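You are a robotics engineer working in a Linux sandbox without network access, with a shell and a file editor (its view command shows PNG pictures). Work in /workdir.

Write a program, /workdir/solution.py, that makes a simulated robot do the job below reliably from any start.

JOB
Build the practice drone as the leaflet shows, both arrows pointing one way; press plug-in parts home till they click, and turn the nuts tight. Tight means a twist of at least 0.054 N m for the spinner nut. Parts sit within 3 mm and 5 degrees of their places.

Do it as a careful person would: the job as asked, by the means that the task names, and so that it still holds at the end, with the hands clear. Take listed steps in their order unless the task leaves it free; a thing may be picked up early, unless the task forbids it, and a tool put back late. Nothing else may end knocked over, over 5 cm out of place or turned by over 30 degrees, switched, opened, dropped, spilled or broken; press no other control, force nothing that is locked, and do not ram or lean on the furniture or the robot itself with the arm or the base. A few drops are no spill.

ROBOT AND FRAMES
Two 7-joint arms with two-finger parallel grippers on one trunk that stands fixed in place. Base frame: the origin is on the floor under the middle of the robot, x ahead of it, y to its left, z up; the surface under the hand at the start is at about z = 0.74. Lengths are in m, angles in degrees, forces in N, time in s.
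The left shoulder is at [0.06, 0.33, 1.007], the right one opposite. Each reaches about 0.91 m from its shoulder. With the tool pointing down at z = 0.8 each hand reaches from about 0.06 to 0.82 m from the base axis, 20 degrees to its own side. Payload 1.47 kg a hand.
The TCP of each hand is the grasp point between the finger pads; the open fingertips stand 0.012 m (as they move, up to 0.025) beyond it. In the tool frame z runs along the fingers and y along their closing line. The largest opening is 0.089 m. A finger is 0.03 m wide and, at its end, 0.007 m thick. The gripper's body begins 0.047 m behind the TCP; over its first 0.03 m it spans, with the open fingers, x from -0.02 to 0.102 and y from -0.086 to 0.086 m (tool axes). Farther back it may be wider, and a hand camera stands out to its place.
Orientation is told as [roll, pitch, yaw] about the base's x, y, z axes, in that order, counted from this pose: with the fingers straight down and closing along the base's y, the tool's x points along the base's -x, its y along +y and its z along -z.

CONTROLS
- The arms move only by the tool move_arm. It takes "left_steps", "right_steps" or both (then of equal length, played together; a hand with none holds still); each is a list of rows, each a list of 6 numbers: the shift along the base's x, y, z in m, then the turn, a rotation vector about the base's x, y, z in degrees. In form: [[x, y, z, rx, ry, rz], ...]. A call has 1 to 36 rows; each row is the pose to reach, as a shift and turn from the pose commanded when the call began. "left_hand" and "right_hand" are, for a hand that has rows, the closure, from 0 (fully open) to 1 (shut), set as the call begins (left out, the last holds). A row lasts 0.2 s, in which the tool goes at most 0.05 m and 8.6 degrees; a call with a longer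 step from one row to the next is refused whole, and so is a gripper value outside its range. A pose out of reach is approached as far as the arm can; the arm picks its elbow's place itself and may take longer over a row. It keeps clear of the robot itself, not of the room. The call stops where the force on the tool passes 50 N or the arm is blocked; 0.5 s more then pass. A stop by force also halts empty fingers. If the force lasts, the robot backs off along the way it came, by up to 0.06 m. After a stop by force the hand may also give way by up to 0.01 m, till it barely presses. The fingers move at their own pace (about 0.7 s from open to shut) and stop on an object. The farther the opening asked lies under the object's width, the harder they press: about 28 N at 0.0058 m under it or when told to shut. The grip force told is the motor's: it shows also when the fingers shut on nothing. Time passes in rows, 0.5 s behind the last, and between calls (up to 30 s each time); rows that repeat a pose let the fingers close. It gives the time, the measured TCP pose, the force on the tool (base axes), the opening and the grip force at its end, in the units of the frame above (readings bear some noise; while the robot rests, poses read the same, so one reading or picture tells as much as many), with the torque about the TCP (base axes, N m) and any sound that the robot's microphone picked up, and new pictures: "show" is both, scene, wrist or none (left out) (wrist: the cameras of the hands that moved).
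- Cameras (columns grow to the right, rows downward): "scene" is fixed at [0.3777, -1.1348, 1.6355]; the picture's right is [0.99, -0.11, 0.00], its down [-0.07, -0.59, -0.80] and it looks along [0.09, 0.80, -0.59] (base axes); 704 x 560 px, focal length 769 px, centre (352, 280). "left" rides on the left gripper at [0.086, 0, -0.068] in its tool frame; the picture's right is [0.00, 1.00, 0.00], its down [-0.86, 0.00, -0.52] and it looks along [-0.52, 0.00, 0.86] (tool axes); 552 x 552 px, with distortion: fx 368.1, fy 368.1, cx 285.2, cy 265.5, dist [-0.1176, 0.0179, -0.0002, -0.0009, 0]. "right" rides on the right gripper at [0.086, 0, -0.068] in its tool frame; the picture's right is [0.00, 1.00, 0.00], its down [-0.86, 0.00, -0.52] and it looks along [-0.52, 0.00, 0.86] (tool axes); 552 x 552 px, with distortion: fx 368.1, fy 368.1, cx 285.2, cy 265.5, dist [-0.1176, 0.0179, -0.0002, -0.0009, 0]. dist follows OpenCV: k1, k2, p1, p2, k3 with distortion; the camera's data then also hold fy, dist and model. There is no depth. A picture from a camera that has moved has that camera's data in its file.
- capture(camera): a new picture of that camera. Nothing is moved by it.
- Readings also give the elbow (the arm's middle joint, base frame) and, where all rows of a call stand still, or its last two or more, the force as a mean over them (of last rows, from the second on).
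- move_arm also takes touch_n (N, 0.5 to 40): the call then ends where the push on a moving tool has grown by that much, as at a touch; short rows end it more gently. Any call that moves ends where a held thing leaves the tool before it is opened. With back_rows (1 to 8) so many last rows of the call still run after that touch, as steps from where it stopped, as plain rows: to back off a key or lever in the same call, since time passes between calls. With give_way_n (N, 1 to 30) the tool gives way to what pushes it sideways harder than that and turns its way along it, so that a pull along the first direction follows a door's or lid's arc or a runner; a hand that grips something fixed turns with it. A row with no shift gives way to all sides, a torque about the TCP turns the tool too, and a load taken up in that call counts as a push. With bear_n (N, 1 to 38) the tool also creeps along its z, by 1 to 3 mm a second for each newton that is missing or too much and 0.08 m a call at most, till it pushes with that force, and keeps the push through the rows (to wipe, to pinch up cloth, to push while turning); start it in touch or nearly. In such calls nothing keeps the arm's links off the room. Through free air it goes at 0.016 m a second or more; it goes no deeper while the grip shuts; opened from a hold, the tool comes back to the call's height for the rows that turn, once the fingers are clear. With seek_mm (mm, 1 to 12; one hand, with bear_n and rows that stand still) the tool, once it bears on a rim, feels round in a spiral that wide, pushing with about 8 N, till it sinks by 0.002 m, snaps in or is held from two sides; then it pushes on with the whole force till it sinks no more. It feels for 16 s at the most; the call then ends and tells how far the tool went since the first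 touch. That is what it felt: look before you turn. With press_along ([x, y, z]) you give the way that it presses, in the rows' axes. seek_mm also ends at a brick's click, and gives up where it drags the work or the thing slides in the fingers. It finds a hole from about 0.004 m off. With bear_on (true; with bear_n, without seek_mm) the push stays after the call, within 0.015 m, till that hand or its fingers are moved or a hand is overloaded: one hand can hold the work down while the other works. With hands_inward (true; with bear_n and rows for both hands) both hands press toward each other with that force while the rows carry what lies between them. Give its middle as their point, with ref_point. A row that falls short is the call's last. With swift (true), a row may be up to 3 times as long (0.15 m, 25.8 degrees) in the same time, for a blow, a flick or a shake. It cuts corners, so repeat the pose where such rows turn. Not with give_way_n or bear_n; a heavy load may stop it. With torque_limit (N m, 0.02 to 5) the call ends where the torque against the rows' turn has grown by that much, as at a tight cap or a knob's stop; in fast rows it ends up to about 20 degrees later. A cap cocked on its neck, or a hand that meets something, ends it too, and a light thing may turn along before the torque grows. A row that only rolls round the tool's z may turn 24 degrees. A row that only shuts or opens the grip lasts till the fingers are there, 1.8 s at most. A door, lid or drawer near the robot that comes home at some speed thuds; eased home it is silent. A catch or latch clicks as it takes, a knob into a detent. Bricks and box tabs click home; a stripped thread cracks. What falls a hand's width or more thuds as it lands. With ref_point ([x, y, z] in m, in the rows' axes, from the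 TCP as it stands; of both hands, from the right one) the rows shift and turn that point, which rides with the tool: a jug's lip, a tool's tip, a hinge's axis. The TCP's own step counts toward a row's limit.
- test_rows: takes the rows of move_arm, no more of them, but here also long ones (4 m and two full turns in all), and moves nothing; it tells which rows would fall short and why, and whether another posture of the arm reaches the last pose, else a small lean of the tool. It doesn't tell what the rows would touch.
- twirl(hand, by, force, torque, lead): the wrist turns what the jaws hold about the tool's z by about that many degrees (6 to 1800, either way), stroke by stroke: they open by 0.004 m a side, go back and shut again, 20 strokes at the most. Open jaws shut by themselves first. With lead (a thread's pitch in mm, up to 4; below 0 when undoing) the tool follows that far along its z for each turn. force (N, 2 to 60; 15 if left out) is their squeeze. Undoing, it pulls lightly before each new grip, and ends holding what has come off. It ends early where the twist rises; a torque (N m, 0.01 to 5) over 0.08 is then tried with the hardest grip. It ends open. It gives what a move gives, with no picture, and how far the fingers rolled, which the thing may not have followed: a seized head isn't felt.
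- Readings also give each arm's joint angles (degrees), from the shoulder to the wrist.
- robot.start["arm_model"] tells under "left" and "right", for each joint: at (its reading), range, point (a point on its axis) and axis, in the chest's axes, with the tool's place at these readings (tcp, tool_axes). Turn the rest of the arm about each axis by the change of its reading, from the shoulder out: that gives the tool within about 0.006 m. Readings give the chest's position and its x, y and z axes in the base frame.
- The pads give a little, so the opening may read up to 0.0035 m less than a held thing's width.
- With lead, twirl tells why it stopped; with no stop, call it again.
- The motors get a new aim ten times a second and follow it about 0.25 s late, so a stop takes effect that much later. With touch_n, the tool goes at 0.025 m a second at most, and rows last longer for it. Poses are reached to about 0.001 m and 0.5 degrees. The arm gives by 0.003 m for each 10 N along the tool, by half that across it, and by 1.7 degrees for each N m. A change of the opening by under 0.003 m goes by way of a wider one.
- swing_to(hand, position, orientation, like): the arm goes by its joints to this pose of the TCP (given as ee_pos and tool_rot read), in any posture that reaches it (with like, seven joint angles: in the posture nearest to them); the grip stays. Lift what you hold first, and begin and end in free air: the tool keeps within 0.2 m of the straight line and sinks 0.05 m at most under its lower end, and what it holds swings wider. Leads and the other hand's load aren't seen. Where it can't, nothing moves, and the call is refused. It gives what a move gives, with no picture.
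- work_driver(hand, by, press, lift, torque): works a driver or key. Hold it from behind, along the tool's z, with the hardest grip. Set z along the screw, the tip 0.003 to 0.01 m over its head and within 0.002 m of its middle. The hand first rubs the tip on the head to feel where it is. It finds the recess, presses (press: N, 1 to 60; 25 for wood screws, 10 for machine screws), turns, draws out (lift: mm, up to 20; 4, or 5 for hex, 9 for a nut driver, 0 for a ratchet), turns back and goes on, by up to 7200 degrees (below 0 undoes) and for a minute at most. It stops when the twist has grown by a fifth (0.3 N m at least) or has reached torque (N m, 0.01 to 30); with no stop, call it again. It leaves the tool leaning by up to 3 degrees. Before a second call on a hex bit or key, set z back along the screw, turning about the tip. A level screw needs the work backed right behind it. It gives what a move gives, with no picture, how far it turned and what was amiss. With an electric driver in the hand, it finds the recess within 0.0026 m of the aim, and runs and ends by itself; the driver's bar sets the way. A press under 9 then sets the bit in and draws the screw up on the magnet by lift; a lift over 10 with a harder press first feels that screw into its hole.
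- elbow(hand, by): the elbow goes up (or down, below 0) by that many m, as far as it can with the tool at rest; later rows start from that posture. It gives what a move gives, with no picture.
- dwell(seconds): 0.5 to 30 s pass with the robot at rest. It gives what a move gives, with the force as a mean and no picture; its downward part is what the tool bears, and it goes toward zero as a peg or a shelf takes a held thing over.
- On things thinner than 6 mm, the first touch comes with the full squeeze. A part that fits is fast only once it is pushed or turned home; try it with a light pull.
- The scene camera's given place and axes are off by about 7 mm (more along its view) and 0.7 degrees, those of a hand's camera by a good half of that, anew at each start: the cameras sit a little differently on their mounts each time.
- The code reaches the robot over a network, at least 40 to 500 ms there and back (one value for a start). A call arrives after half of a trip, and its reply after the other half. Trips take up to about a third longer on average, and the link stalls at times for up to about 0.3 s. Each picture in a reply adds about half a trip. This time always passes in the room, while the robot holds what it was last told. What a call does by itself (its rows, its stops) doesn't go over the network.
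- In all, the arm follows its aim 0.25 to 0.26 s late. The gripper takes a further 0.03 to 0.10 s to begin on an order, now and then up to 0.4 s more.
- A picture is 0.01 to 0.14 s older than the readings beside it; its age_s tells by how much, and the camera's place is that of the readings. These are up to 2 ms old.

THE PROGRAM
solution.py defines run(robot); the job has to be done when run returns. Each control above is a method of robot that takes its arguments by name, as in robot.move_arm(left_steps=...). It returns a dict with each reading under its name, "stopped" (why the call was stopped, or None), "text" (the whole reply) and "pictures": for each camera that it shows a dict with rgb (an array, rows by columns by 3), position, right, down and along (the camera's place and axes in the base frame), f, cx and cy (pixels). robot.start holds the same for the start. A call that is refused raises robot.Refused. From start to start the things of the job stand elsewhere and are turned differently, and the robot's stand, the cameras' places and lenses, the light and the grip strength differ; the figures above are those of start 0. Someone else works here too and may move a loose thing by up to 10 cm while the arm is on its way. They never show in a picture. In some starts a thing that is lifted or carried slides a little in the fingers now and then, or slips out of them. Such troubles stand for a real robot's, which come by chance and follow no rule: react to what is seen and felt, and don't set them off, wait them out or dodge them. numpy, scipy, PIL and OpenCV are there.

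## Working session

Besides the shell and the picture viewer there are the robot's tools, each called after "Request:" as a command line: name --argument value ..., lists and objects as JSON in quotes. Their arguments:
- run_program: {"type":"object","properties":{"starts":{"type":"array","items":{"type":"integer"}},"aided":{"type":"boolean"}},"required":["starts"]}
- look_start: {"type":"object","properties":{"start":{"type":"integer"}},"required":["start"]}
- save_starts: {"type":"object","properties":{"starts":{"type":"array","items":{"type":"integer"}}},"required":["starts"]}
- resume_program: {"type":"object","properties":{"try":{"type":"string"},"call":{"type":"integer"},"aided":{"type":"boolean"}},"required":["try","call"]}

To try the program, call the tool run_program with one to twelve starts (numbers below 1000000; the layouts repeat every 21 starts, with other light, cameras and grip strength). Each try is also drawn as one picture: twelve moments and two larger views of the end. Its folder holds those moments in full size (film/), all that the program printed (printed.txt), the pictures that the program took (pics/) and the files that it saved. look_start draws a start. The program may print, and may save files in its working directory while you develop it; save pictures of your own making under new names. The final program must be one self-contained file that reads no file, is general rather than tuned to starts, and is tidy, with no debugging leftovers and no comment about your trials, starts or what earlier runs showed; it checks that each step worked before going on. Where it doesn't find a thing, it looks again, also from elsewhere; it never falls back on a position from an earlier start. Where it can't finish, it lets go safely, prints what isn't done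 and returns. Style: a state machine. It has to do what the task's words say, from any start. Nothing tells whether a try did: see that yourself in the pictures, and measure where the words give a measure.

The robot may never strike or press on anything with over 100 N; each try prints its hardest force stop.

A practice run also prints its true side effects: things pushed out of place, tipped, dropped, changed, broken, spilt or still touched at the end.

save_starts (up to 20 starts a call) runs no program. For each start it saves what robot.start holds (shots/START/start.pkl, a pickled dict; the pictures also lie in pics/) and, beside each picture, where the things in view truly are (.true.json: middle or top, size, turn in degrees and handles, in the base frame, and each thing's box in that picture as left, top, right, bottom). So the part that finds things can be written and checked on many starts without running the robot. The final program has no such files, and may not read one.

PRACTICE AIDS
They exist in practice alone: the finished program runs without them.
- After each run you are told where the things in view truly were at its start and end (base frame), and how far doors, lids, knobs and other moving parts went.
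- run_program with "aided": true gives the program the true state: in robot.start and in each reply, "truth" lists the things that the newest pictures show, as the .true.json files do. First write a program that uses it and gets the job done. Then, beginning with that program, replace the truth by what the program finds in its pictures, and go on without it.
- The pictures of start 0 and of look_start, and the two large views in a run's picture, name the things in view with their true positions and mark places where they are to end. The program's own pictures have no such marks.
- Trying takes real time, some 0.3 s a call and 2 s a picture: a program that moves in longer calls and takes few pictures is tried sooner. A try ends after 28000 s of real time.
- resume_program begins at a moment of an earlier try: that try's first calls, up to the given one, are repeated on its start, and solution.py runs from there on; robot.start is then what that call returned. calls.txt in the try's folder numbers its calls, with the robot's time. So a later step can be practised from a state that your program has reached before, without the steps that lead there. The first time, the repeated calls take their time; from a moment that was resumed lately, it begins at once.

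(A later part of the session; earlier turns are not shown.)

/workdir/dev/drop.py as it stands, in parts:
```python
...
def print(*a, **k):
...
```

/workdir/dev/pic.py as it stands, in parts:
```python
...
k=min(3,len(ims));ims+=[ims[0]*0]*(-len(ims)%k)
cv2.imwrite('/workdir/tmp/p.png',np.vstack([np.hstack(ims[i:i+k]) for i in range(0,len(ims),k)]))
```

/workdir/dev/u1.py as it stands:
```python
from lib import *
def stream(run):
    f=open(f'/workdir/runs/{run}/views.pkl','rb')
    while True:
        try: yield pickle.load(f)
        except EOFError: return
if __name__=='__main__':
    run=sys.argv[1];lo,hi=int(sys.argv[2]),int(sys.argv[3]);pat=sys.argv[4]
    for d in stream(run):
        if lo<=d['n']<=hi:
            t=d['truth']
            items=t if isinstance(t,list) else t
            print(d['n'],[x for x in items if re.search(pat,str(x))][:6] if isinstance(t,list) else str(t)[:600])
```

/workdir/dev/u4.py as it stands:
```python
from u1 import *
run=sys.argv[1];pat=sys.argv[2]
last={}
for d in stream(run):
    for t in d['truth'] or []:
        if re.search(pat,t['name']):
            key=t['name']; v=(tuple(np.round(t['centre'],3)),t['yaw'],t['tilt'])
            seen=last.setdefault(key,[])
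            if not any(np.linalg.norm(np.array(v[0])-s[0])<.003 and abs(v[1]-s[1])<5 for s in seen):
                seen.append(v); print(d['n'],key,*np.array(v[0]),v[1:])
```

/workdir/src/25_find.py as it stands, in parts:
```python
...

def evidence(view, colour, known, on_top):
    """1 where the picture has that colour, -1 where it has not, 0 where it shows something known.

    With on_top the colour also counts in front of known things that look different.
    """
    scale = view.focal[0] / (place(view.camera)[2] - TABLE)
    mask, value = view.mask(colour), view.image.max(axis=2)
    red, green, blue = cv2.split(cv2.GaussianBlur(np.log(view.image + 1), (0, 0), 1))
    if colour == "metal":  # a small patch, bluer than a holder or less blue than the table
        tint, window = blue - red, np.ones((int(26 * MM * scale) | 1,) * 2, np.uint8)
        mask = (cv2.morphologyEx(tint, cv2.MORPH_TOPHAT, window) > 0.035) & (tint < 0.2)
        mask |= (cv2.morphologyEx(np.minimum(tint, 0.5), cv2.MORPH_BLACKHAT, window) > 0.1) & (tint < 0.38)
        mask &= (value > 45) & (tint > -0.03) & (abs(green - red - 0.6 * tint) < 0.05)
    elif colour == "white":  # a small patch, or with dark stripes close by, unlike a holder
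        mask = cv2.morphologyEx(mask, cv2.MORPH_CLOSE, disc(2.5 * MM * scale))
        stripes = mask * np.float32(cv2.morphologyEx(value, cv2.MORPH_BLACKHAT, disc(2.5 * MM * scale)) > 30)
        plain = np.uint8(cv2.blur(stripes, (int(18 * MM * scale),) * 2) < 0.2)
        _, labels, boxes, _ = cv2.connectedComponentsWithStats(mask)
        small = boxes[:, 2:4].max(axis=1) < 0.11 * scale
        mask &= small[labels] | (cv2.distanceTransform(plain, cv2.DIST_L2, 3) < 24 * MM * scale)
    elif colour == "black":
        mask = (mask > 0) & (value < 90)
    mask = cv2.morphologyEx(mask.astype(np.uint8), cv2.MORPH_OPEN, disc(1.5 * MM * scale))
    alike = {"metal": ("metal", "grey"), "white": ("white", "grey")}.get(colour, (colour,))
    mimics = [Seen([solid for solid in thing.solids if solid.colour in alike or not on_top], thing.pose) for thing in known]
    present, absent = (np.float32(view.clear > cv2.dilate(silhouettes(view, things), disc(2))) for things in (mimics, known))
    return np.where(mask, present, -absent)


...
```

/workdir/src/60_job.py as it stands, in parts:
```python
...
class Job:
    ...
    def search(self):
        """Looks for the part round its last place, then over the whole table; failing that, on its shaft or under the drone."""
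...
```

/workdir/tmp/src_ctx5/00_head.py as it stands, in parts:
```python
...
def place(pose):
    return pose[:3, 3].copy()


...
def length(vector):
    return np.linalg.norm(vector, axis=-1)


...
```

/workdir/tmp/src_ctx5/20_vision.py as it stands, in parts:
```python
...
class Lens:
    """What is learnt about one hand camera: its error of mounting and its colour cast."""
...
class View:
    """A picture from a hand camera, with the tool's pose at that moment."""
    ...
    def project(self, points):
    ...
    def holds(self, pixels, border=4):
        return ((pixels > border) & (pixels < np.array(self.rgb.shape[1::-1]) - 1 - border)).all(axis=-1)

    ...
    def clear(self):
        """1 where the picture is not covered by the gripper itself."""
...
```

Request:
run_program --starts '[21,22,24,28,29,32,33,41]' --aided true

```text
start 21: the program ran to its end; ended at 1451 s after 621 calls; force stops 0; side effects: none; picture: runs/024_start21/film.png
truly, at the start (base frame, m): practice drone frame middle [0.551, 0.032, 0.761], turned 179.0 degrees; black propeller middle [0.612, 0.5, 0.761], turned 15.0 degrees; orange propeller middle [0.639, 0.395, 0.761], turned 15.0 degrees; black propeller middle [0.626, 0.448, 0.761], turned 15.0 degrees; orange propeller middle [0.653, 0.343, 0.761], turned 15.0 degrees; red motor middle [0.35, 0.47, 0.763], turned -163.0 degrees; green motor middle [0.46, 0.542, 0.763], turned -59.0 degrees; blue motor middle [0.602, 0.261, 0.763], turned -10.0 degrees; yellow motor middle [0.399, 0.606, 0.763], turned -96.0 degrees; spinner nut middle [0.392, -0.101, 0.751], turned 153.0 degrees; spinner nut middle [0.401, 0.048, 0.751], turned -93.0 degrees; spinner nut middle [0.365, -0.371, 0.751],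 turned -77.0 degrees; spinner nut middle [0.475, -0.283, 0.759], turned 132.0 degrees; flight controller middle [0.409, -0.439, 0.749], turned -69.0 degrees; white canopy middle [0.736, -0.418, 0.753], turned -136.0 degrees; flight battery middle [0.604, -0.191, 0.752], turned 95.0 degrees
truly, at the end (base frame, m): practice drone frame middle [0.551, 0.032, 0.761], turned 179.0 degrees; black propeller middle [0.612, 0.5, 0.761], turned 15.0 degrees; orange propeller middle [0.639, 0.395, 0.761], turned 15.0 degrees; black propeller middle [0.655, -0.075, 0.805], turned -1.0 degrees; orange propeller middle [0.653, 0.343, 0.761], turned 15.0 degrees; red motor middle [0.656, -0.076, 0.794], turned 179.0 degrees; green motor middle [0.444, -0.073, 0.794], turned -120.0 degrees; blue motor middle [0.446, 0.139, 0.794], turned -1.0 degrees; yellow motor middle [0.658, 0.136, 0.794], turned -61.0 degrees; spinner nut middle [0.597, -0.206, 0.751], turned 122.0 degrees; spinner nut middle [0.528, 0.258, 0.751], turned -64.0 degrees; spinner nut middle [0.365, -0.371, 0.751], turned -77.0 degrees; spinner nut middle [0.475, -0.283, 0.759], turned 132.0 degrees; white canopy middle [0.55, -0.015, 0.783], turned -1.0 degrees; flight battery middle [0.551, 0.062, 0.782], turned 0.0 degrees; antenna mast middle [0.552, 0.118, 0.802], turned -79.0 degrees
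D battery: ok
D green motor: moved out moved ok
D blue motor: ok
out D black propeller: moved Traceback (most recent call last):
  File "solution.py", line 1978, in run
    try: job.run()
         ~~~~~~~^^
  File "solution.py", line 1346, in run
    state = state()
  File "solution.py", line 1987, in _checked
    r = _check(self); _truth(self, "check"); return r
  File "solution.py", line 1964, in g
    r = f(self, *a, **k)
  File "solution.py", line 1821, in check
    step = self.as_spun(step, views)
  File "solution.py", line 1427, in as_spun
    votes = sum(levelled(view, evidence(view, step.kind.colour, self.drone([])), points).sum(axis=1) for view in views)
  File "solution.py", line 1427, in <genexpr>
    votes = sum(levelled(view, evidence(view, step.kind.colour, self.drone([])), points).sum(axis=1) for view in views)
                               ~~~~~~~~^^^^^^^^^^^^^^^^^^^^^^^^^^^^^^^^^^^^^^^^
TypeError: evidence() missing 1 required positional argument: 'on_top'

done 8/16 sim 1451.2 real 1542

start 22: the program ran to its end; ended at 2308 s after 982 calls; force stops 0; side effects: none; picture: runs/024_start22/film.png
truly, at the start (base frame, m): practice drone frame middle [0.615, 0.173, 0.761], turned -128.0 degrees; black propeller middle [0.575, 0.578, 0.761], turned 18.0 degrees; orange propeller middle [0.609, 0.476, 0.761], turned 18.0 degrees; black propeller middle [0.592, 0.527, 0.761], turned 18.0 degrees; orange propeller middle [0.626, 0.425, 0.761], turned 18.0 degrees; red motor middle [0.533, 0.65, 0.763], turned 71.0 degrees; green motor middle [0.366, 0.51, 0.763], turned -134.0 degrees; blue motor middle [0.406, 0.294, 0.763], turned -143.0 degrees; yellow motor middle [0.474, 0.381, 0.763], turned -74.0 degrees; spinner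 nut middle [0.672, -0.144, 0.751], turned -83.0 degrees; spinner nut middle [0.37, -0.203, 0.759], turned 108.0 degrees; spinner nut middle [0.718, -0.364, 0.751], turned 74.0 degrees; spinner nut middle [0.575, -0.317, 0.751], turned -26.0 degrees; flight controller middle [0.397, 0.02, 0.749], turned -35.0 degrees; white canopy middle [0.622, -0.252, 0.753], turned 11.0 degrees; flight battery middle [0.593, -0.107, 0.752], turned -151.0 degrees
truly, at the end (base frame, m): practice drone frame middle [0.512, 0.088, 0.761], turned -127.0 degrees; black propeller middle [0.629, 0.282, 0.745], turned 43.0 degrees; orange propeller middle [0.609, 0.476, 0.761], turned 18.0 degrees; black propeller middle [0.66, 0.109, 0.805], turned -127.0 degrees; orange propeller middle [0.626, 0.425, 0.761], turned 18.0 degrees; red motor middle [0.66, 0.11, 0.794], turned 53.0 degrees; green motor middle [0.533, -0.06, 0.794], turned 177.0 degrees; blue motor middle [0.363, 0.067, 0.794], turned 53.0 degrees; yellow motor middle [0.49, 0.237, 0.794], turned -67.0 degrees; spinner nut middle [0.672, -0.144, 0.751], turned -83.0 degrees; spinner nut middle [0.37, -0.203, 0.759], turned 108.0 degrees; spinner nut middle [0.718, -0.364, 0.751], turned 74.0 degrees; spinner nut middle [0.575, -0.317, 0.751], turned -26.0 degrees; flight controller middle [0.549, 0.06, 0.78], turned -127.0 degrees; white canopy middle [0.754, 0.029, 0.753], turned 166.0 degrees; flight battery middle [0.488, 0.106, 0.782], turned -127.0 degrees
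D canopy: sight sight sight sight sight sight FAIL 628
out D blue motor: ok
D antenna mast: moved ok
D black propeller: 2030, in _abandon
    self.survey = lambda: self.choose; self.run()
                                       ~~~~~~~~^^
  File "solution.py", line 1346, in run
    state = state()
  File "solution.py", line 1987, in _checked
    r = _check(self); _truth(self, "check"); return r
  File "solution.py", line 1964, in g
    r = f(self, *a, **k)
  File "solution.py", line 1821, in check
    step = self.as_spun(step, views)
  File "solution.py", line 1427, in as_spun
    votes = sum(levelled(view, evidence(view, step.kind.colour, self.drone([])), points).sum(axis=1) for view in views)
  File "solution.py", line 1427, in <genexpr>
    votes = sum(levelled(view, evidence(view, step.kind.colour, self.drone([])), points).sum(axis=1) for view in views)
                               ~~~~~~~~^^^^^^^^^^^^^^^^^^^^^^^^^^^^^^^^^^^^^^^^
TypeError: evidence() missing 1 required positional argument: 'on_top'

done 7/16 sim 2308.0 real 2281

start 24: the program ran to its end; ended at 2152 s after 905 calls; force stops 0; side effects: none; picture: runs/024_start24/film.png
truly, at the start (base frame, m): practice drone frame middle [0.665, -0.019, 0.761], turned -98.0 degrees; black propeller middle [0.721, 0.326, 0.761], turned -27.0 degrees; orange propeller middle [0.673, 0.229, 0.761], turned -27.0 degrees; black propeller middle [0.697, 0.277, 0.761], turned -27.0 degrees; orange propeller middle [0.649, 0.181, 0.761], turned -27.0 degrees; red motor middle [0.407, 0.252, 0.763], turned -31.0 degrees; green motor middle [0.545, 0.294, 0.763], turned 86.0 degrees; blue motor middle [0.427, 0.398, 0.763], turned -55.0 degrees; yellow motor middle [0.715, 0.489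, 0.763], turned 134.0 degrees; spinner nut middle [0.707, -0.191, 0.751], turned 43.0 degrees; spinner nut middle [0.445, -0.155, 0.751], turned -4.0 degrees; spinner nut middle [0.398, -0.295, 0.751], turned 53.0 degrees; spinner nut middle [0.438, -0.529, 0.751], turned 104.0 degrees; flight controller middle [0.667, -0.374, 0.749], turned -54.0 degrees; white canopy middle [0.606, -0.222, 0.753], turned -106.0 degrees; flight battery middle [0.752, -0.248, 0.752], turned -97.0 degrees
truly, at the end (base frame, m): practice drone frame middle [0.575, 0.013, 0.761], turned -97.0 degrees; black propeller middle [0.694, 0.104, 0.805], turned -98.0 degrees; orange propeller middle [0.673, 0.229, 0.761], turned -27.0 degrees; black propeller middle [0.697, 0.277, 0.761], turned -27.0 degrees; orange propeller middle [0.649, 0.181, 0.761], turned -27.0 degrees; red motor middle [0.693, 0.105, 0.794], turned -97.0 degrees; green motor middle [0.667, -0.106, 0.794], turned 83.0 degrees; blue motor middle [0.456, -0.079, 0.794], turned -37.0 degrees; yellow motor middle [0.483, 0.131, 0.794], turned 82.0 degrees; spinner nut middle [0.617, -0.239, 0.751], turned -12.0 degrees; spinner nut middle [0.517, -0.214, 0.751], turned 8.0 degrees; spinner nut middle [0.398, -0.295, 0.751], turned 53.0 degrees; spinner nut middle [0.438, -0.529, 0.751], turned 104.0 degrees; flight controller middle [0.693, -0.236, 0.749], turned 3.0 degrees; white canopy middle [0.621, 0.007, 0.783], turned -97.0 degrees; flight battery middle [0.545, 0.017, 0.782], turned 83.0 degrees
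D flight controller: contro contro contro contro contro contro FAIL 223
D canopy: moved moved moved ok
D battery: moved batter ok
D red motor: ok
D green motor: moved ok
D blue motor: ok
D yellow motor: ok
D antenna mast: moved short short short short short FAIL 874
2030, in _abandon
    self.survey = lambda: self.choose; self.run()
                                       ~~~~~~~~^^
  File "solution.py", line 1346, in run
    state = state()
  File "solution.py", line 1987, in _checked
    r = _check(self); _truth(self, "check"); return r
  File "solution.py", line 1964, in g
    r = f(self, *a, **k)
  File "solution.py", line 1821, in check
    step = self.as_spun(step, views)
  File "solution.py", line 1427, in as_spun
    votes = sum(levelled(view, evidence(view, step.kind.colour, self.drone([])), points).sum(axis=1) for view in views)
  File "solution.py", line 1427, in <genexpr>
    votes = sum(levelled(view, evidence(view, step.kind.colour, self.drone([])), points).sum(axis=1) for view in views)
                               ~~~~~~~~^^^^^^^^^^^^^^^^^^^^^^^^^^^^^^^^^^^^^^^^
TypeError: evidence() missing 1 required positional argument: 'on_top'

done 6/16 sim 2151.7 real 1860

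start 28: the program ran to its end; ended at 2384 s after 1091 calls; force stops 0; side effects: tq motor yellow on the floor; picture: runs/024_start28/film.png
truly, at the start (base frame, m): practice drone frame middle [0.624, 0.086, 0.761], turned -91.0 degrees; black propeller middle [0.714, 0.474, 0.761], turned -5.0 degrees; orange propeller middle [0.705, 0.366, 0.761], turned -5.0 degrees; black propeller middle [0.71, 0.42, 0.761], turned -5.0 degrees; orange propeller middle [0.701, 0.312, 0.761], turned -5.0 degrees; red motor middle [0.456, 0.118, 0.763], turned -166.0 degrees; green motor middle [0.56, 0.26, 0.763], turned -31.0 degrees; blue motor middle [0.56, 0.349, 0.763], turned 52.0 degrees; yellow motor middle [0.436, 0.582, 0.763], turned -162.0 degrees; spinner nut middle [0.62, -0.263, 0.751], turned 165.0 degrees; spinner nut middle [0.447, 0.022, 0.751], turned 121.0 degrees; spinner nut middle [0.516, -0.252, 0.759], turned 136.0 degrees; spinner nut middle [0.513, -0.076, 0.751], turned 106.0 degrees; flight controller middle [0.557, -0.221, 0.757], turned -77.0 degrees; white canopy middle [0.768, -0.286, 0.753], turned 35.0 degrees; flight battery middle [0.77, -0.112, 0.752], turned -127.0 degrees
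truly, at the end (base frame, m): practice drone frame middle [0.548, 0.16, 0.761], turned -111.0 degrees; black propeller middle [0.695, 0.292, 0.76], turned 38.0 degrees; orange propeller middle [0.706, 0.366, 0.761], turned -5.0 degrees; black propeller middle [0.685, 0.222, 0.805], turned -111.0 degrees; orange propeller middle [0.616, 0.624, 0.745], turned 25.0 degrees; red motor middle [0.685, 0.222, 0.794], turned 129.0 degrees; green motor middle [0.61, 0.024, 0.794], turned -51.0 degrees; blue motor middle [0.411, 0.099, 0.794], turned 10.0 degrees; spinner nut middle [0.62, -0.263, 0.751], turned 165.0 degrees; spinner nut middle [0.569, 0.417, 0.751], turned 150.0 degrees; spinner nut middle [0.516, -0.252, 0.759], turned 136.0 degrees; spinner nut middle [0.621, -0.204, 0.751], turned 77.0 degrees; white canopy middle [0.592, 0.144, 0.783], turned 70.0 degrees; flight battery middle [0.52, 0.171, 0.782], turned 69.0 degrees; antenna mast middle [0.467, 0.191, 0.802], turned 85.0 degrees; propeller holder middle [0.708, 0.393, 0.751], turned -95.0 degrees
D flight controller: ok
D battery: moved moved ok
D red motor: ok
D green motor: moved ok
D yellow motor: sight sight sight sight sight sight FAIL 978
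D black propeller: 2030, in _abandon
    self.survey = lambda: self.choose; self.run()
                                       ~~~~~~~~^^
  File "solution.py", line 1346, in run
    state = state()
  File "solution.py", line 1987, in _checked
    r = _check(self); _truth(self, "check"); return r
  File "solution.py", line 1964, in g
    r = f(self, *a, **k)
  File "solution.py", line 1821, in check
    step = self.as_spun(step, views)
  File "solution.py", line 1427, in as_spun
    votes = sum(levelled(view, evidence(view, step.kind.colour, self.drone([])), points).sum(axis=1) for view in views)
  File "solution.py", line 1427, in <genexpr>
    votes = sum(levelled(view, evidence(view, step.kind.colour, self.drone([])), points).sum(axis=1) for view in views)
                               ~~~~~~~~^^^^^^^^^^^^^^^^^^^^^^^^^^^^^^^^^^^^^^^^
TypeError: evidence() missing 1 required positional argument: 'on_top'

done 7/16 sim 2384.3 real 2155

start 29: the program ran to its end; ended at 3994 s after 1592 calls; force stops 0; side effects: none; picture: runs/024_start29/film.png
truly, at the start (base frame, m): practice drone frame middle [0.563, 0.099, 0.761], turned -82.0 degrees; black propeller middle [0.664, 0.46, 0.761], turned 7.0 degrees; orange propeller middle [0.677, 0.353, 0.761], turned 7.0 degrees; black propeller middle [0.671, 0.406, 0.761], turned 7.0 degrees; orange propeller middle [0.683, 0.299, 0.761], turned 7.0 degrees; red motor middle [0.39, 0.098, 0.763], turned 21.0 degrees; green motor middle [0.721, 0.548, 0.763], turned 20.0 degrees; blue motor middle [0.449, 0.394, 0.771], turned -124.0 degrees; yellow motor middle [0.384, 0.163, 0.763], turned 143.0 degrees; spinner nut middle [0.516, -0.128, 0.751], turned 74.0 degrees; spinner nut middle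 [0.621, -0.262, 0.751], turned 25.0 degrees; spinner nut middle [0.439, -0.281, 0.759], turned 61.0 degrees; spinner nut middle [0.501, -0.075, 0.751], turned -130.0 degrees; flight controller middle [0.481, -0.478, 0.749], turned 151.0 degrees; white canopy middle [0.721, -0.187, 0.753], turned -160.0 degrees; flight battery middle [0.785, -0.089, 0.752], turned -149.0 degrees
truly, at the end (base frame, m): practice drone frame middle [0.516, -0.024, 0.761], turned -112.0 degrees; black propeller middle [0.664, 0.46, 0.761], turned 7.0 degrees; orange propeller middle [0.677, 0.353, 0.761], turned 7.0 degrees; black propeller middle [0.671, 0.406, 0.761], turned 7.0 degrees; orange propeller middle [0.683, 0.299, 0.761], turned 7.0 degrees; red motor middle [0.39, 0.098, 0.763], turned 21.0 degrees; green motor middle [0.721, 0.548, 0.763], turned 20.0 degrees; blue motor middle [0.449, 0.394, 0.771], turned -124.0 degrees; yellow motor middle [0.384, 0.163, 0.763], turned 143.0 degrees; spinner nut middle [0.494, -0.138, 0.751], turned 61.0 degrees; spinner nut middle [0.621, -0.262, 0.751], turned 25.0 degrees; spinner nut middle [0.439, -0.281, 0.759], turned 61.0 degrees; spinner nut middle [0.501, -0.075, 0.751], turned -130.0 degrees; flight controller middle [0.56, -0.041, 0.78], turned -112.0 degrees; white canopy middle [0.532, -0.154, 0.753], turned 16.0 degrees; flight battery middle [0.785, -0.089, 0.752], turned -149.0 degrees
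D flight controller: ok
D canopy: sight sight sight sight sight sight FAIL 1592
done 1/16 sim 3993.4 real 3576

start 32: the program ran to its end; ended at 3283 s after 1421 calls; force stops 0; side effects: none; picture: runs/024_start32/film.png
truly, at the start (base frame, m): practice drone frame middle [0.71, 0.1, 0.761], turned 130.0 degrees; black propeller middle [0.7, 0.507, 0.761], turned 17.0 degrees; orange propeller middle [0.731, 0.404, 0.761], turned 17.0 degrees; black propeller middle [0.716, 0.455, 0.761], turned 17.0 degrees; orange propeller middle [0.747, 0.352, 0.761], turned 17.0 degrees; red motor middle [0.602, 0.37, 0.763], turned 38.0 degrees; green motor middle [0.58, 0.593, 0.763], turned 97.0 degrees; blue motor middle [0.505, 0.087, 0.763], turned -82.0 degrees; yellow motor middle [0.455, 0.368, 0.763], turned 150.0 degrees; spinner nut middle [0.559, -0.372, 0.751], turned 46.0 degrees; spinner nut middle [0.501, -0.384, 0.751], turned 23.0 degrees; spinner nut middle [0.502, 0.022, 0.751], turned 9.0 degrees; spinner nut middle [0.464, -0.052, 0.751], turned -108.0 degrees; flight controller middle [0.514, -0.22, 0.757], turned -139.0 degrees; white canopy middle [0.676, -0.238, 0.753], turned -136.0 degrees; flight battery middle [0.757, -0.145, 0.752], turned -179.0 degrees
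truly, at the end (base frame, m): practice drone frame middle [0.575, 0.01, 0.761], turned 90.0 degrees; black propeller middle [0.682, 0.115, 0.805], turned 90.0 degrees; blue motor middle [0.682, 0.115, 0.794], turned -91.0 degrees; yellow motor middle [0.68, -0.097, 0.794], turned 149.0 degrees; spinner nut middle [0.559, -0.372, 0.751], turned 46.0 degrees; spinner nut middle [0.501, -0.384, 0.751], turned 23.0 degrees; spinner nut middle [0.678, -0.24, 0.751], turned -139.0 degrees; white canopy middle [0.528, 0.01, 0.783], turned -90.0 degrees; flight battery middle [0.605, 0.009, 0.782], turned 89.0 degrees; antenna mast middle [0.661, 0.009, 0.802], turned -85.0 degrees; practice drone leaflet middle [1.016, 0.041, 0.873], turned -95.0 degrees; small parts holder middle [0.555, -0.235, 0.75], turned -90.0 degrees
D flight controller: moved short short short FAIL 472
D red motor: sight sight sight sight sight sight FAIL 1074
solution.py:1150: RuntimeWarning: invalid value encountered in arcsin
  slant = np.degrees(np.arcsin(abs(tools[:, 2, 1])))
D blue motor: ok
D yellow motor: motor ok
D black propeller: propel propel propel 2030, in _abandon
    self.survey = lambda: self.choose; self.run()
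                                       ~~~~~~~~^^
  File "solution.py", line 1346, in run
    state = state()
  File "solution.py", line 1987, in _checked
    r = _check(self); _truth(self, "check"); return r
  File "solution.py", line 1964, in g
    r = f(self, *a, **k)
  File "solution.py", line 1821, in check
    step = self.as_spun(step, views)
  File "solution.py", line 1427, in as_spun
    votes = sum(levelled(view, evidence(view, step.kind.colour, self.drone([])), points).sum(axis=1) for view in views)
  File "solution.py", line 1427, in <genexpr>
    votes = sum(levelled(view, evidence(view, step.kind.colour, self.drone([])), points).sum(axis=1) for view in views)
                               ~~~~~~~~^^^^^^^^^^^^^^^^^^^^^^^^^^^^^^^^^^^^^^^^
TypeError: evidence() missing 1 required positional argument: 'on_top'

done 6/16 sim 3283.1 real 2742

start 33: the program ran to its end; ended at 1622 s after 710 calls; force stops 0; side effects: none; picture: runs/024_start33/film.png
truly, at the start (base frame, m): practice drone frame middle [0.535, 0.001, 0.761], turned -85.0 degrees; black propeller middle [0.602, 0.414, 0.761], turned -1.0 degrees; orange propeller middle [0.601, 0.306, 0.761], turned -1.0 degrees; black propeller middle [0.602, 0.36, 0.761], turned -1.0 degrees; orange propeller middle [0.6, 0.252, 0.761], turned -1.0 degrees; red motor middle [0.514, 0.509, 0.763], turned 95.0 degrees; green motor middle [0.446, 0.175, 0.763], turned -2.0 degrees; blue motor middle [0.604, 0.184, 0.763], turned -107.0 degrees; yellow motor middle [0.76, 0.39, 0.763], turned -2.0 degrees; spinner nut middle [0.363, -0.462, 0.751], turned -135.0 degrees; spinner nut middle [0.362, -0.302, 0.751], turned 101.0 degrees; spinner nut middle [0.351, -0.07, 0.751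], turned -79.0 degrees; spinner nut middle [0.533, -0.182, 0.751], turned 24.0 degrees; flight controller middle [0.355, -0.237, 0.749], turned -63.0 degrees; white canopy middle [0.651, -0.468, 0.753], turned 156.0 degrees; flight battery middle [0.664, -0.189, 0.752], turned 93.0 degrees
truly, at the end (base frame, m): practice drone frame middle [0.536, 0.001, 0.761], turned -86.0 degrees; black propeller middle [0.623, 0.171, 0.745], turned -53.0 degrees; orange propeller middle [0.591, 0.296, 0.76], turned 37.0 degrees; black propeller middle [0.633, 0.116, 0.805], turned 94.0 degrees; orange propeller middle [0.6, 0.251, 0.761], turned 3.0 degrees; red motor middle [0.634, 0.115, 0.794], turned 95.0 degrees; green motor middle [0.65, -0.096, 0.794], turned -25.0 degrees; blue motor middle [0.439, -0.113, 0.794], turned -25.0 degrees; yellow motor middle [0.422, 0.099, 0.794], turned -25.0 degrees; spinner nut middle [0.363, -0.462, 0.751], turned -135.0 degrees; spinner nut middle [0.362, -0.302, 0.751], turned 101.0 degrees; spinner nut middle [0.351, -0.07, 0.751], turned -79.0 degrees; spinner nut middle [0.536, -0.181, 0.751], turned 24.0 degrees; white canopy middle [0.583, 0.005, 0.783], turned 94.0 degrees; flight battery middle [0.506, -0.001, 0.782], turned 94.0 degrees; antenna mast middle [0.45, -0.005, 0.802], turned -132.0 degrees
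D battery: one ok
D red motor: ok
someth short D blue motor: moved short ok
D yellow motor: ok
moved D black propeller: someth someth Traceback (most recent call last):
  File "solution.py", line 1978, in run
    try: job.run()
         ~~~~~~~^^
  File "solution.py", line 1346, in run
    state = state()
  File "solution.py", line 1987, in _checked
    r = _check(self); _truth(self, "check"); return r
  File "solution.py", line 1964, in g
    r = f(self, *a, **k)
  File "solution.py", line 1821, in check
    step = self.as_spun(step, views)
  File "solution.py", line 1427, in as_spun
    votes = sum(levelled(view, evidence(view, step.kind.colour, self.drone([])), points).sum(axis=1) for view in views)
  File "solution.py", line 1427, in <genexpr>
    votes = sum(levelled(view, evidence(view, step.kind.colour, self.drone([])), points).sum(axis=1) for view in views)
                               ~~~~~~~~^^^^^^^^^^^^^^^^^^^^^^^^^^^^^^^^^^^^^^^^
TypeError: evidence() missing 1 required positional argument: 'on_top'

done 8/16 sim 1621.6 real 1572

start 41: the program ran to its end; ended at 2305 s after 966 calls; force stops 0; side effects: none; picture: runs/024_start41/film.png
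truly, at the start (base frame, m): practice drone frame middle [0.653, 0.105, 0.761], turned -175.0 degrees; black propeller middle [0.779, 0.453, 0.761], turned -25.0 degrees; orange propeller middle [0.733, 0.355, 0.761], turned -25.0 degrees; black propeller middle [0.756, 0.404, 0.761], turned -25.0 degrees; orange propeller middle [0.711, 0.306, 0.761], turned -25.0 degrees; red motor middle [0.566, 0.607, 0.763], turned 124.0 degrees; green motor middle [0.399, 0.523, 0.763], turned 177.0 degrees; blue motor middle [0.458, 0.245, 0.763], turned -63.0 degrees; yellow motor middle [0.562, 0.338, 0.763], turned -3.0 degrees; spinner nut middle [0.454, 0.002, 0.751], turned 171.0 degrees; spinner nut middle [0.478, 0.093, 0.751], turned -17.0 degrees; spinner nut middle [0.656, -0.054, 0.751], turned 43.0 degrees; spinner nut middle [0.491, -0.042, 0.751], turned 35.0 degrees; flight controller middle [0.711, -0.064, 0.749], turned 171.0 degrees; white canopy middle [0.8, -0.238, 0.753], turned -125.0 degrees; flight battery middle [0.662, -0.152, 0.752], turned 79.0 degrees
truly, at the end (base frame, m): practice drone frame middle [0.578, 0.136, 0.761], turned 165.0 degrees; black propeller middle [0.779, 0.453, 0.761], turned -25.0 degrees; black propeller middle [0.655, 0.007, 0.805], turned -15.0 degrees; red motor middle [0.654, 0.007, 0.794], turned 46.0 degrees; green motor middle [0.449, 0.06, 0.794], turned 165.0 degrees; blue motor middle [0.503, 0.265, 0.794], turned -74.0 degrees; spinner nut middle [0.532, -0.353, 0.751], turned 110.0 degrees; spinner nut middle [0.427, -0.037, 0.751], turned -17.0 degrees; spinner nut middle [0.629, -0.134, 0.751], turned 43.0 degrees; spinner nut middle [0.491, -0.042, 0.751], turned 35.0 degrees; flight controller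 middle [0.567, 0.091, 0.78], turned 165.0 degrees; white canopy middle [0.723, -0.037, 0.753], turned -99.0 degrees; flight battery middle [0.586, 0.165, 0.782], turned 165.0 degrees; antenna mast middle [0.6, 0.219, 0.802], turned 30.0 degrees; small parts holder middle [0.505, -0.185, 0.75], turned -90.0 degrees; practice drone leaflet middle [0.935, 0.028, 0.873], turned -88.0 degrees
D canopy: sight sight sight sight sight sight FAIL 554
D battery: moved ok
D green motor: ok
D yellow motor: ok
2030, in _abandon
    self.survey = lambda: self.choose; self.run()
                                       ~~~~~~~~^^
  File "solution.py", line 1346, in run
    state = state()
  File "solution.py", line 1987, in _checked
    r = _check(self); _truth(self, "check"); return r
  File "solution.py", line 1964, in g
    r = f(self, *a, **k)
  File "solution.py", line 1821, in check
    step = self.as_spun(step, views)
  File "solution.py", line 1427, in as_spun
    votes = sum(levelled(view, evidence(view, step.kind.colour, self.drone([])), points).sum(axis=1) for view in views)
  File "solution.py", line 1427, in <genexpr>
    votes = sum(levelled(view, evidence(view, step.kind.colour, self.drone([])), points).sum(axis=1) for view in views)
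                               ~~~~~~~~^^^^^^^^^^^^^^^^^^^^^^^^^^^^^^^^^^^^^^^^
TypeError: evidence() missing 1 required positional argument: 'on_top'

done 7/16 sim 2305.2 real 2267
```

```bash
cd /workdir; sed -i 's/def evidence(view, colour, known, on_top):/def evidence(view, colour, known, on_top=False):/' src/25_find.py; sed -i 's/np.arcsin(abs(tools\[:, 2, 1\]))/np.arcsin(np.minimum(abs(tools[:, 2, 1]), 1))/' src/50_plan.py
cat > dev/crop.py <<'E'
# crop.py run:regex:from:to ... -> the closest picture of that thing, cropped
from u1 import *
ims=[]
for a in sys.argv[1:]:
    run,pat,n0,n1=a.split(':');best=None
    for d in stream(run if '_' in run else os.environ.get('R','024')+'_start'+run):
        if d['n']<int(n0): continue
        if d['n']>int(n1): break
        for t in d['truth'] or []:
            if re.search(pat,t['name']) and not any(s[0].split()[-1]==t['name'].split()[-1] and np.linalg.norm(place(d['state']['frame']@s[1])[:2]-t['centre'][:2])<.005 for s in d['state']['done']):
                p=dict(d['pic']);p['rgb']=np.zeros((552,552,3),np.uint8);v=View(p,Lens(),d['opening']);c=np.array(t['centre']);px=v.project(c);dist=length(c-place(v.camera))
                if v.holds(px,30) and v.clear[int(px[1]),int(px[0])] and (not best or dist<best[0]): best=dist,d,px,t
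    if not best: print(a,'none');continue
    dist,d,px,t=best;print(a,d['n'],t['centre'],t['yaw'],t['tilt'])
    im=cv2.imdecode(d['pic']['rgb'],1)[:,:,::-1];r=int(368*.085/dist)
    im=cv2.resize(cv2.getRectSubPix(np.ascontiguousarray(im),(2*r,2*r),tuple(map(float,px))),(280,280));cv2.putText(im,f"{run} {d['n']}",(5,20),0,.6,(0,255,255),2);ims.append(im)
k=min(4,len(ims));ims+=[ims[0]*0]*(-len(ims)%k)
cv2.imwrite('/workdir/tmp/p.png',np.vstack([np.hstack(ims[i:i+k]) for i in range(0,len(ims),k)]))
E
cd dev; grep -B3 "## DROP" ../runs/024_start{22,29,41,24,32}/trace.txt | grep -E "show|DROP" | sed -E 's/.*start([0-9]+).trace.txt.  ([0-9]+).*/\1 \2/; s/.*DROP//' | paste - - | grep -E "canopy|contr|mast|red motor"
```

```text
22 110	 canopy [635.9  36.8 108.7] y41.7 t10.0
22 866	 antenna mast [431.8 -20.3 147.7] y35.3 t0.1
29 83	 flight controller [608.5  99.8 109.2] y97.0 t0.2
29 156	 canopy [637.6  28.8 105.8] y-11.7 t0.1
41 110	 canopy [682.4  -1.  108.4] y71.3 t10.0
24 103	 flight controller [ 638.7 -136.4  106.3] y8.6 t0.2
24 246	 canopy [610.6 -98.1 103.4] y-17.4 t0.2
24 507	 red motor on the red arm [602.1 150.6 111.5] y-20.4 t0.2
24 812	 antenna mast [ 501.6 -178.   146.2] y13.4 t0.2
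32 83	 flight controller [ 570.  -112.   107.7] y-81.3 t0.2
32 654	 red motor on the red arm [490.5 -16.7 113.6] y-48.7 t0.2
```

```bash
cd /workdir/dev; python crop.py 22:canopy:111:200 29:canopy:157:250 41:canopy:111:200 24:contr:104:223 24:mast:813:874 32:contr:84:200 32:contr:400:472 "32:red motor:655:750"
```

```text
22:canopy:111:200 124 [0.754, 0.029, 0.753] 166.0 180
29:canopy:157:250 170 [0.615, -0.078, 0.753] 52.0 180
41:canopy:111:200 126 [0.732, -0.026, 0.753] -115.0 180
24:contr:104:223 131 [0.693, -0.236, 0.749] 3.0 19
24:mast:813:874 none
32:contr:84:200 133 [0.542, -0.053, 0.786] -6.0 165
32:contr:400:472 435 [0.503, 0.258, 0.749] 155.0 180
32:red motor:655:750 none
```

View /workdir/tmp/p.png

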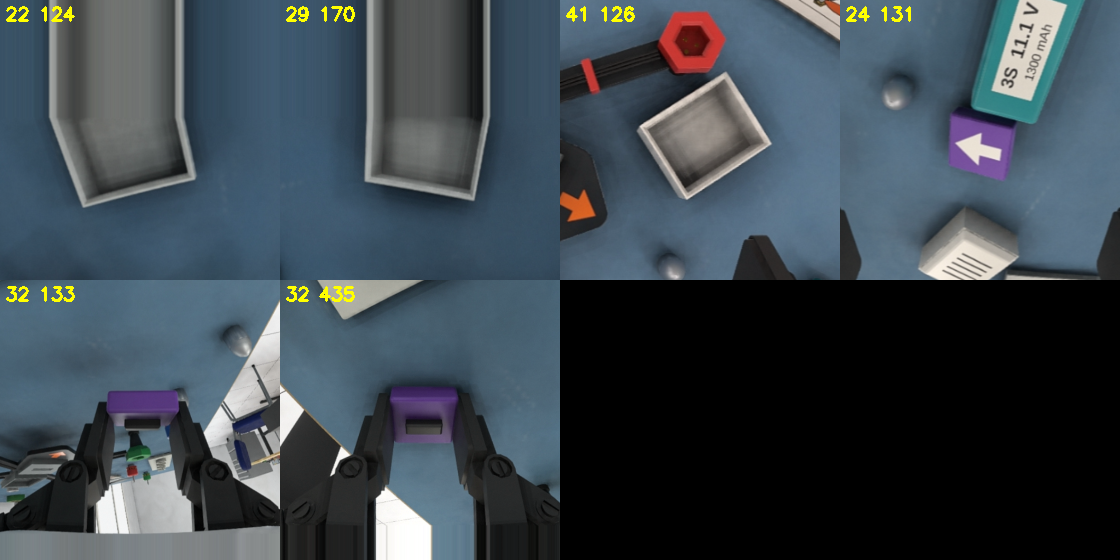

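```bash
cd /workdir; t() { awk "/^  $2 /,/^  $3 /" runs/024_start$1/trace.txt; }; t 32 84 472 | grep -B1 -E "find |## |^grasp" | grep -vE "^--|^grasp|show|: \[\]" | sed -E 's/F\[[^]]*\]//; s/  +/ /g; s/flight controller//' | cut -c1-140 | head -50; echo; t 24 813 835 | grep -B1 -E "find |## |^grasp" | grep -vE "^--|^grasp|show|: \[\]" | sed -E 's/F\[[^]]*\]//; s/  +/ /g' | cut -c1-150; cd dev; python u4.py 024_start24 mast | tail -2;  python u4.py 024_start32 "red motor" | tail -3; python u4.py 024_start28 "yellow motor" | tail -2; grep "DROP yel" ../runs/024_start28/trace.txt
```

```text
 find : ['0.71 [ 512.3 -120.6 1.5] y146.3 t15.2']
## Trying again: the  has moved
 find : ['0.77 [ 512.5 -114.9 23.4] y-126.4 t15.2']
 plan fit direct=False right cost 108 lean 143 w36 from [ 512.5 -114.9 23.4] y-126.4 t15.2 to [544.5 -52.3 22.7] y173.6 t15.2 0.4s
 find : ['0.75 [543.4 -54.6 17.2] y-4.4 t0.0']
 plan fit direct=False left cost 103 lean 180 w36 from [543.4 -54.6 17.2] y-4.4 t0.0 to [542. -54. 17.2] y-4.4 t0.0 0.4s
 find : ['0.77 [543.3 -53.6 17.2] y-4.8 t0.0']
 plan fit direct=False left cost 103 lean 180 w36 from [543.3 -53.6 17.2] y-4.8 t0.0 to [542. -54. 17.2] y-4.8 t0.0 0.4s
 find : ['0.76 [542.6 -53.5 17.2] y-5.3 t0.0']
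 plan fit direct=False left cost 103 lean 180 w36 from [542.6 -53.5 17.2] y-5.3 t0.0 to [542. -54. 17.2] y-5.3 t0.0 0.4s
 find : ['0.76 [543. -54.1 17.2] y174.1 t0.0']
 plan fit direct=False right cost 102 lean 180 w36 from [543. -54.1 17.2] y174.1 t0.0 to [542. -54. 17.2] y-125.9 t0.0 0.4s
 find : ['0.84 [542.1 -53.4 17.2] y-125.5 t0.0']
 plan fit direct=False left cost 101 lean 180 w36 from [542.1 -53.4 17.2] y-125.5 t0.0 to [542. -54. 17.2] y-125.5 t0.0 0.4s
 find : ['0.81 [542.5 -54.5 17.2] y-126.0 t0.0']
 plan fit direct=False left cost 101 lean 180 w36 from [542.5 -54.5 17.2] y-126.0 t0.0 to [542. -54. 17.2] y-126.0 t0.0 0.4s
 find : ['0.79 [542.3 -53.3 17.2] y-126.3 t0.0']
 plan fit direct=False left cost 102 lean 180 w36 from [542.3 -53.3 17.2] y-126.3 t0.0 to [542. -54. 17.2] y-96.3 t0.0 0.4s
 find : ['0.74 [542.3 -53.6 17.2] y83.0 t0.0']
 plan fit direct=False left cost 102 lean 127 w36 from [542.3 -53.6 17.2] y83.0 t0.0 to [513.5 254.6 17.8] y83.0 t90.0 0.3s
 335 768.1 l move_20 [524.3 91.1 115.9] y-7.0 t11.9 w36.2 J=[ 175 83 175 -51 -154] 
## Trying again: the arm fell short
 339 772.9 l move_18 [522.7 103.6 115.7] y-9.5 t9.6 w36.2 J=[ 176 81 175 -54 -157] 
## Trying again: the arm fell short
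 343 777.7 l move_17 [521.8 118.5 115.6] y-6.8 t7.6 w36.2 J=[ 175 77 175 -60 -156] 
## Trying again: the arm fell short
 find : ['0.80 [498.7 256.3 17.2] y85.6 t0.0']
 plan fit direct=False left cost 111 lean 127 w36 from [498.7 256.3 17.2] y85.6 t0.0 to [513.6 255.1 17.8] y85.6 t90.0 0.3s
 find : ['0.64 [491.5 256.9 17.8] y86.1 t90.0']
 plan fit direct=False left cost 64 lean 53 w36 from [491.5 256.9 17.8] y86.1 t90.0 to [502. 256. 0.] y176.1 t0.0 0.4s
 find : ['0.84 [502.9 258.7 17.2] y-24.8 t0.0']
 plan fit direct=False left cost 103 lean 180 w36 from [502.9 258.7 17.2] y-24.8 t0.0 to [502. 256. 17.2] y-114.8 t0.0 0.4s
 find : ['0.81 [502.3 256.3 17.2] y66.1 t0.0']
 plan fit direct=False left cost 128 lean 127 w36 from [502.3 256.3 17.2] y66.1 t0.0 to [512.6 251.3 17.8] y66.1 t90.0 0.3s

 fit/track_frame 0.94 n403 d[0.6 0.8 0. ][0. 0. 0.1]
 find antenna mast: ['0.80 [504.4 -64.9 3.7] y-0.5 t72.0']
## Trying again: the antenna mast has moved
648 red motor 0.602 0.37 0.795 (38.0, 0)
654 red motor -0.823 -1.716 0.014 (26.0, 90)
662 red motor -3.337 -2.914 0.014 (-121.0, 90)
535 yellow motor -0.2 0.486 0.014 (19.0, 90)
543 yellow motor -0.211 0.482 0.014 (19.0, 90)
## DROP yellow motor on the yellow arm [450.8 313.5 110.4] y0.3 t0.4
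```

```bash
cd /workdir; cat > dev/why.sh <<'E'
#!/bin/bash
# why.sh run regex [max] : the last plan and the last calls before each such setback
f=/workdir/runs/$1/trace.txt
for n in $(grep -nE "## Trying.*($2)" $f | cut -d: -f1 | head -${3:-2}); do
 ( head -$n $f | grep -E "^[a-z]" | tail -1; head -$n $f | grep -E " plan " | tail -1; head -$n $f | grep -E "^  [0-9]" | tail -2; head -$n $f | tail -2 | grep -vE "^  [0-9]| plan " ) | sed -E "s/ real [0-9]+//; s/\{'(hand|show)[^}]*\}//; s/  +/ /g; s/; the comm.*//" | cut -c1-150
done
E
chmod +x dev/why.sh; dev/why.sh 024_start24 short 2; dev/why.sh 024_start33 "short|someth" 5; dev/why.sh 024_start32 "propeller" 1;  dev/why.sh 024_start21 "out" 2;  dev/why.sh 024_start22 "out" 2
```

```text
carry [antenna mast]
 plan fit direct=True right cost 42 lean 20 w38 from [503.3 -64. 3.1] y1.4 t73.1 to [489.5 24. 31. ] y-37.5 t0.0 0.2s
 858 2062.4 r move_13 [ 503.3 -128.2 146.6] y97.9 t53.1 F[ 0. 0. -0.1] w37.6 J=[ 44 101 -147 -47 60] 
 859 2066.4 r move_20 [494.9 -2.8 146.8] y61.0 t5.1 F[-0.9 -0.3 -1. ] w37.6 J=[ -22 25 -163 -92 152] 
## Trying again: the arm fell short
carry [antenna mast]
 plan fit direct=True right cost 42 lean 20 w38 from [503.3 -64. 3.1] y1.4 t73.1 to [489.5 24. 31. ] y-37.5 t0.0 0.2s
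 861 2068.3 r move_1 [495. -3. 146.5] y60.7 t5.1 F[-1. 0.2 0. ] w37.6 J=[ -22 25 -163 -92 152] 
 862 2070.6 r move_20 [523.4 -66.7 146.8] y48.8 t7.9 F[ 0.7 -0.2 -0.5] w37.6 J=[ -27 26 -159 -94 155] 
## Trying again: the arm fell short
grasp [spinner nut]
 plan aside direct=False right cost 3 lean 0 w16 from [ 533.4 -181.9 0. ] y-13.6 t0.0 to [ 578. -222. 0.] y-13.6 t0.0 1.2s
 269 592.7 r move_1 [ 533.7 -181.3 63. ] y16.6 t0.1 F[-0.3 0.4 0. ] w27.7 J=[ 8 122 -4 39 4] 
 270 595.5 r move_12 {'touch_n': 5} [ 534. -181.7 37.4] y16.6 t0.1 F[0.9 0.3 0.6] w27.7 J=[ 8 122 -5 36 4] the force on the tool changed by as much as
## Trying again: the fingers met something
grasp [spinner nut]
 plan aside direct=False right cost 11 lean 0 w16 from [ 535.3 -181.4 0. ] y29.6 t0.0 to [ 578. -222. 0.] y-60.4 t0.0 1.0s
 289 643.4 r move_17 [ 535.7 -181.6 94.4] y104.8 t0.5 F[-0.3 0.6 0.4] w28.5 J=[ 34 120 -14 46 -77] 
 290 645.5 r move_8 [ 539.6 -180.3 77.6] y105.0 t0.7 F[-2.9 -1.6 23.5] w29.5 J=[ 32 119 -17 44 -76] 
## Trying again: the arm fell short
grasp [blue motor]
 plan fit direct=False right cost 50 lean 37 w28 from [ 462.3 -113.9 14. ] y70.6 t90.0 to [ 584. -236. 0.] y-49.4 t0.0 0.3s
 386 877.5 r move_20 [ 476.3 -114.1 95. ] y74.7 t43.3 F[ 0.1 0.1 -0.8] w39.5 J=[ 63 116 -176 -23 105] 
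 387 880.0 r move_17 [ 491.4 -122.8 94.7] y136.3 t50.3 F[ 0.2 -0.1 0.1] w39.5 J=[ 39 39 -176 -95 60] 
## Trying again: the arm fell short
grasp [black propeller]
 plan fit direct=True left cost 19 lean 0 w16 from [601.9 360.1 16. ] y-0.9 t0.0 to [634. 115.3 60.5] y94.4 t0.0 0.1s
 648 1481.6 l move_1 [601.8 359.4 64.8] y-1.1 t0.3 F[-0.3 -0.1 -0.4] w28.6 J=[ 16 110 -10 44 3] 
 649 1483.8 l move_7 {'touch_n': 5} [602.5 359.8 48.8] y-1.1 t0.2 F[-1. 0.1 0.2] w28.6 J=[ 15 110 -11 42 3] the force on the tool changed by as much a
## Trying again: the fingers met something
grasp [black propeller]
 plan fit direct=True left cost 29 lean 0 w16 from [601.7 360. 16. ] y-0.4 t0.0 to [634.1 115.2 60.5] y94.4 t0.0 0.1s
 671 1537.8 l move_1 [601.4 360.1 64.8] y-0.5 t0.2 F[-0.4 0.1 0.3] w27.8 J=[ 15 110 -10 44 3] 
 672 1540.1 l move_7 {'touch_n': 5} [602.6 359.9 48.4] y-0.5 t0.2 F[0.5 0.6 0.9] w27.8 J=[ 14 110 -10 42 3] the force on the tool changed by as much a
## Trying again: the fingers met something
inspect [black propeller]
 plan fit direct=False None 0.0s
 1345 3095.5 l move_5 [696.8 257. 114.3] y87.2 t30.8 F[ 0.4 0.9 -0.9] w88.5 J=[-40 73 1 68 100] 
 1346 3096.4 l move_1 [696.6 257.1 113.9] y87.1 t30.8 F[-0.1 0.3 0.4] w88.5 J=[-40 73 1 68 100] 
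## Trying again: there is no way to move the black propeller
carry [green motor]
 plan fit direct=True right cost 6 lean 0 w28 from [450.8 126.5 38. ] y9.3 t0.0 to [444.3 -73.6 31. ] y-0.8 t0.0 1.4s
 323 746.9 r move_8 [450.3 127.2 106.4] y39.4 t0.1 F[-0.6 0.5 -0.4] w4.5 J=[ 2 93 -1 55 11] 
 324 747.8 r move_1 [450.3 127.2 106.1] y39.5 t0.0 F[-0.6 0.8 -0.6] w4.5 J=[ 2 93 -1 55 11] 
## Trying again: the green motor has slipped out
carry [yellow motor]
 plan fit direct=True left cost 6 lean 0 w28 from [398.9 606.6 0. ] y24.3 t0.0 to [658.1 137.1 31. ] y-60.5 t0.0 1.1s
 450 1051.2 l move_8 [399.6 609.2 69.7] y54.3 t0.3 F[-0.6 0.3 1.6] w0.1 J=[-15 135 5 36 11] 
 451 1052.0 l move_1 [399. 606.9 67.3] y54.2 t0.2 F[ 0.4 -0.5 -1.3] w0.1 J=[-15 135 5 36 11] the held thing left the tool 
## Trying again: the yellow motor has slipped out
carry [red motor]
 plan fit direct=True left cost 6 lean 0 w28 from [532.4 650.4 0. ] y10.5 t0.0 to [659.7 102.9 31. ] y-67.9 t0.0 1.0s
 671 1609.7 l move_8 [532.5 650.5 68. ] y55.5 t0.4 F[0.2 0.2 0.1] w4.3 J=[ 12 103 -8 48 26] 
 672 1610.4 l move_1 [532.3 650.2 67.8] y55.5 t0.4 F[-0.3 -0.1 -1.3] w4.3 J=[ 12 103 -8 47 26] 
## Trying again: the red motor has slipped out
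```

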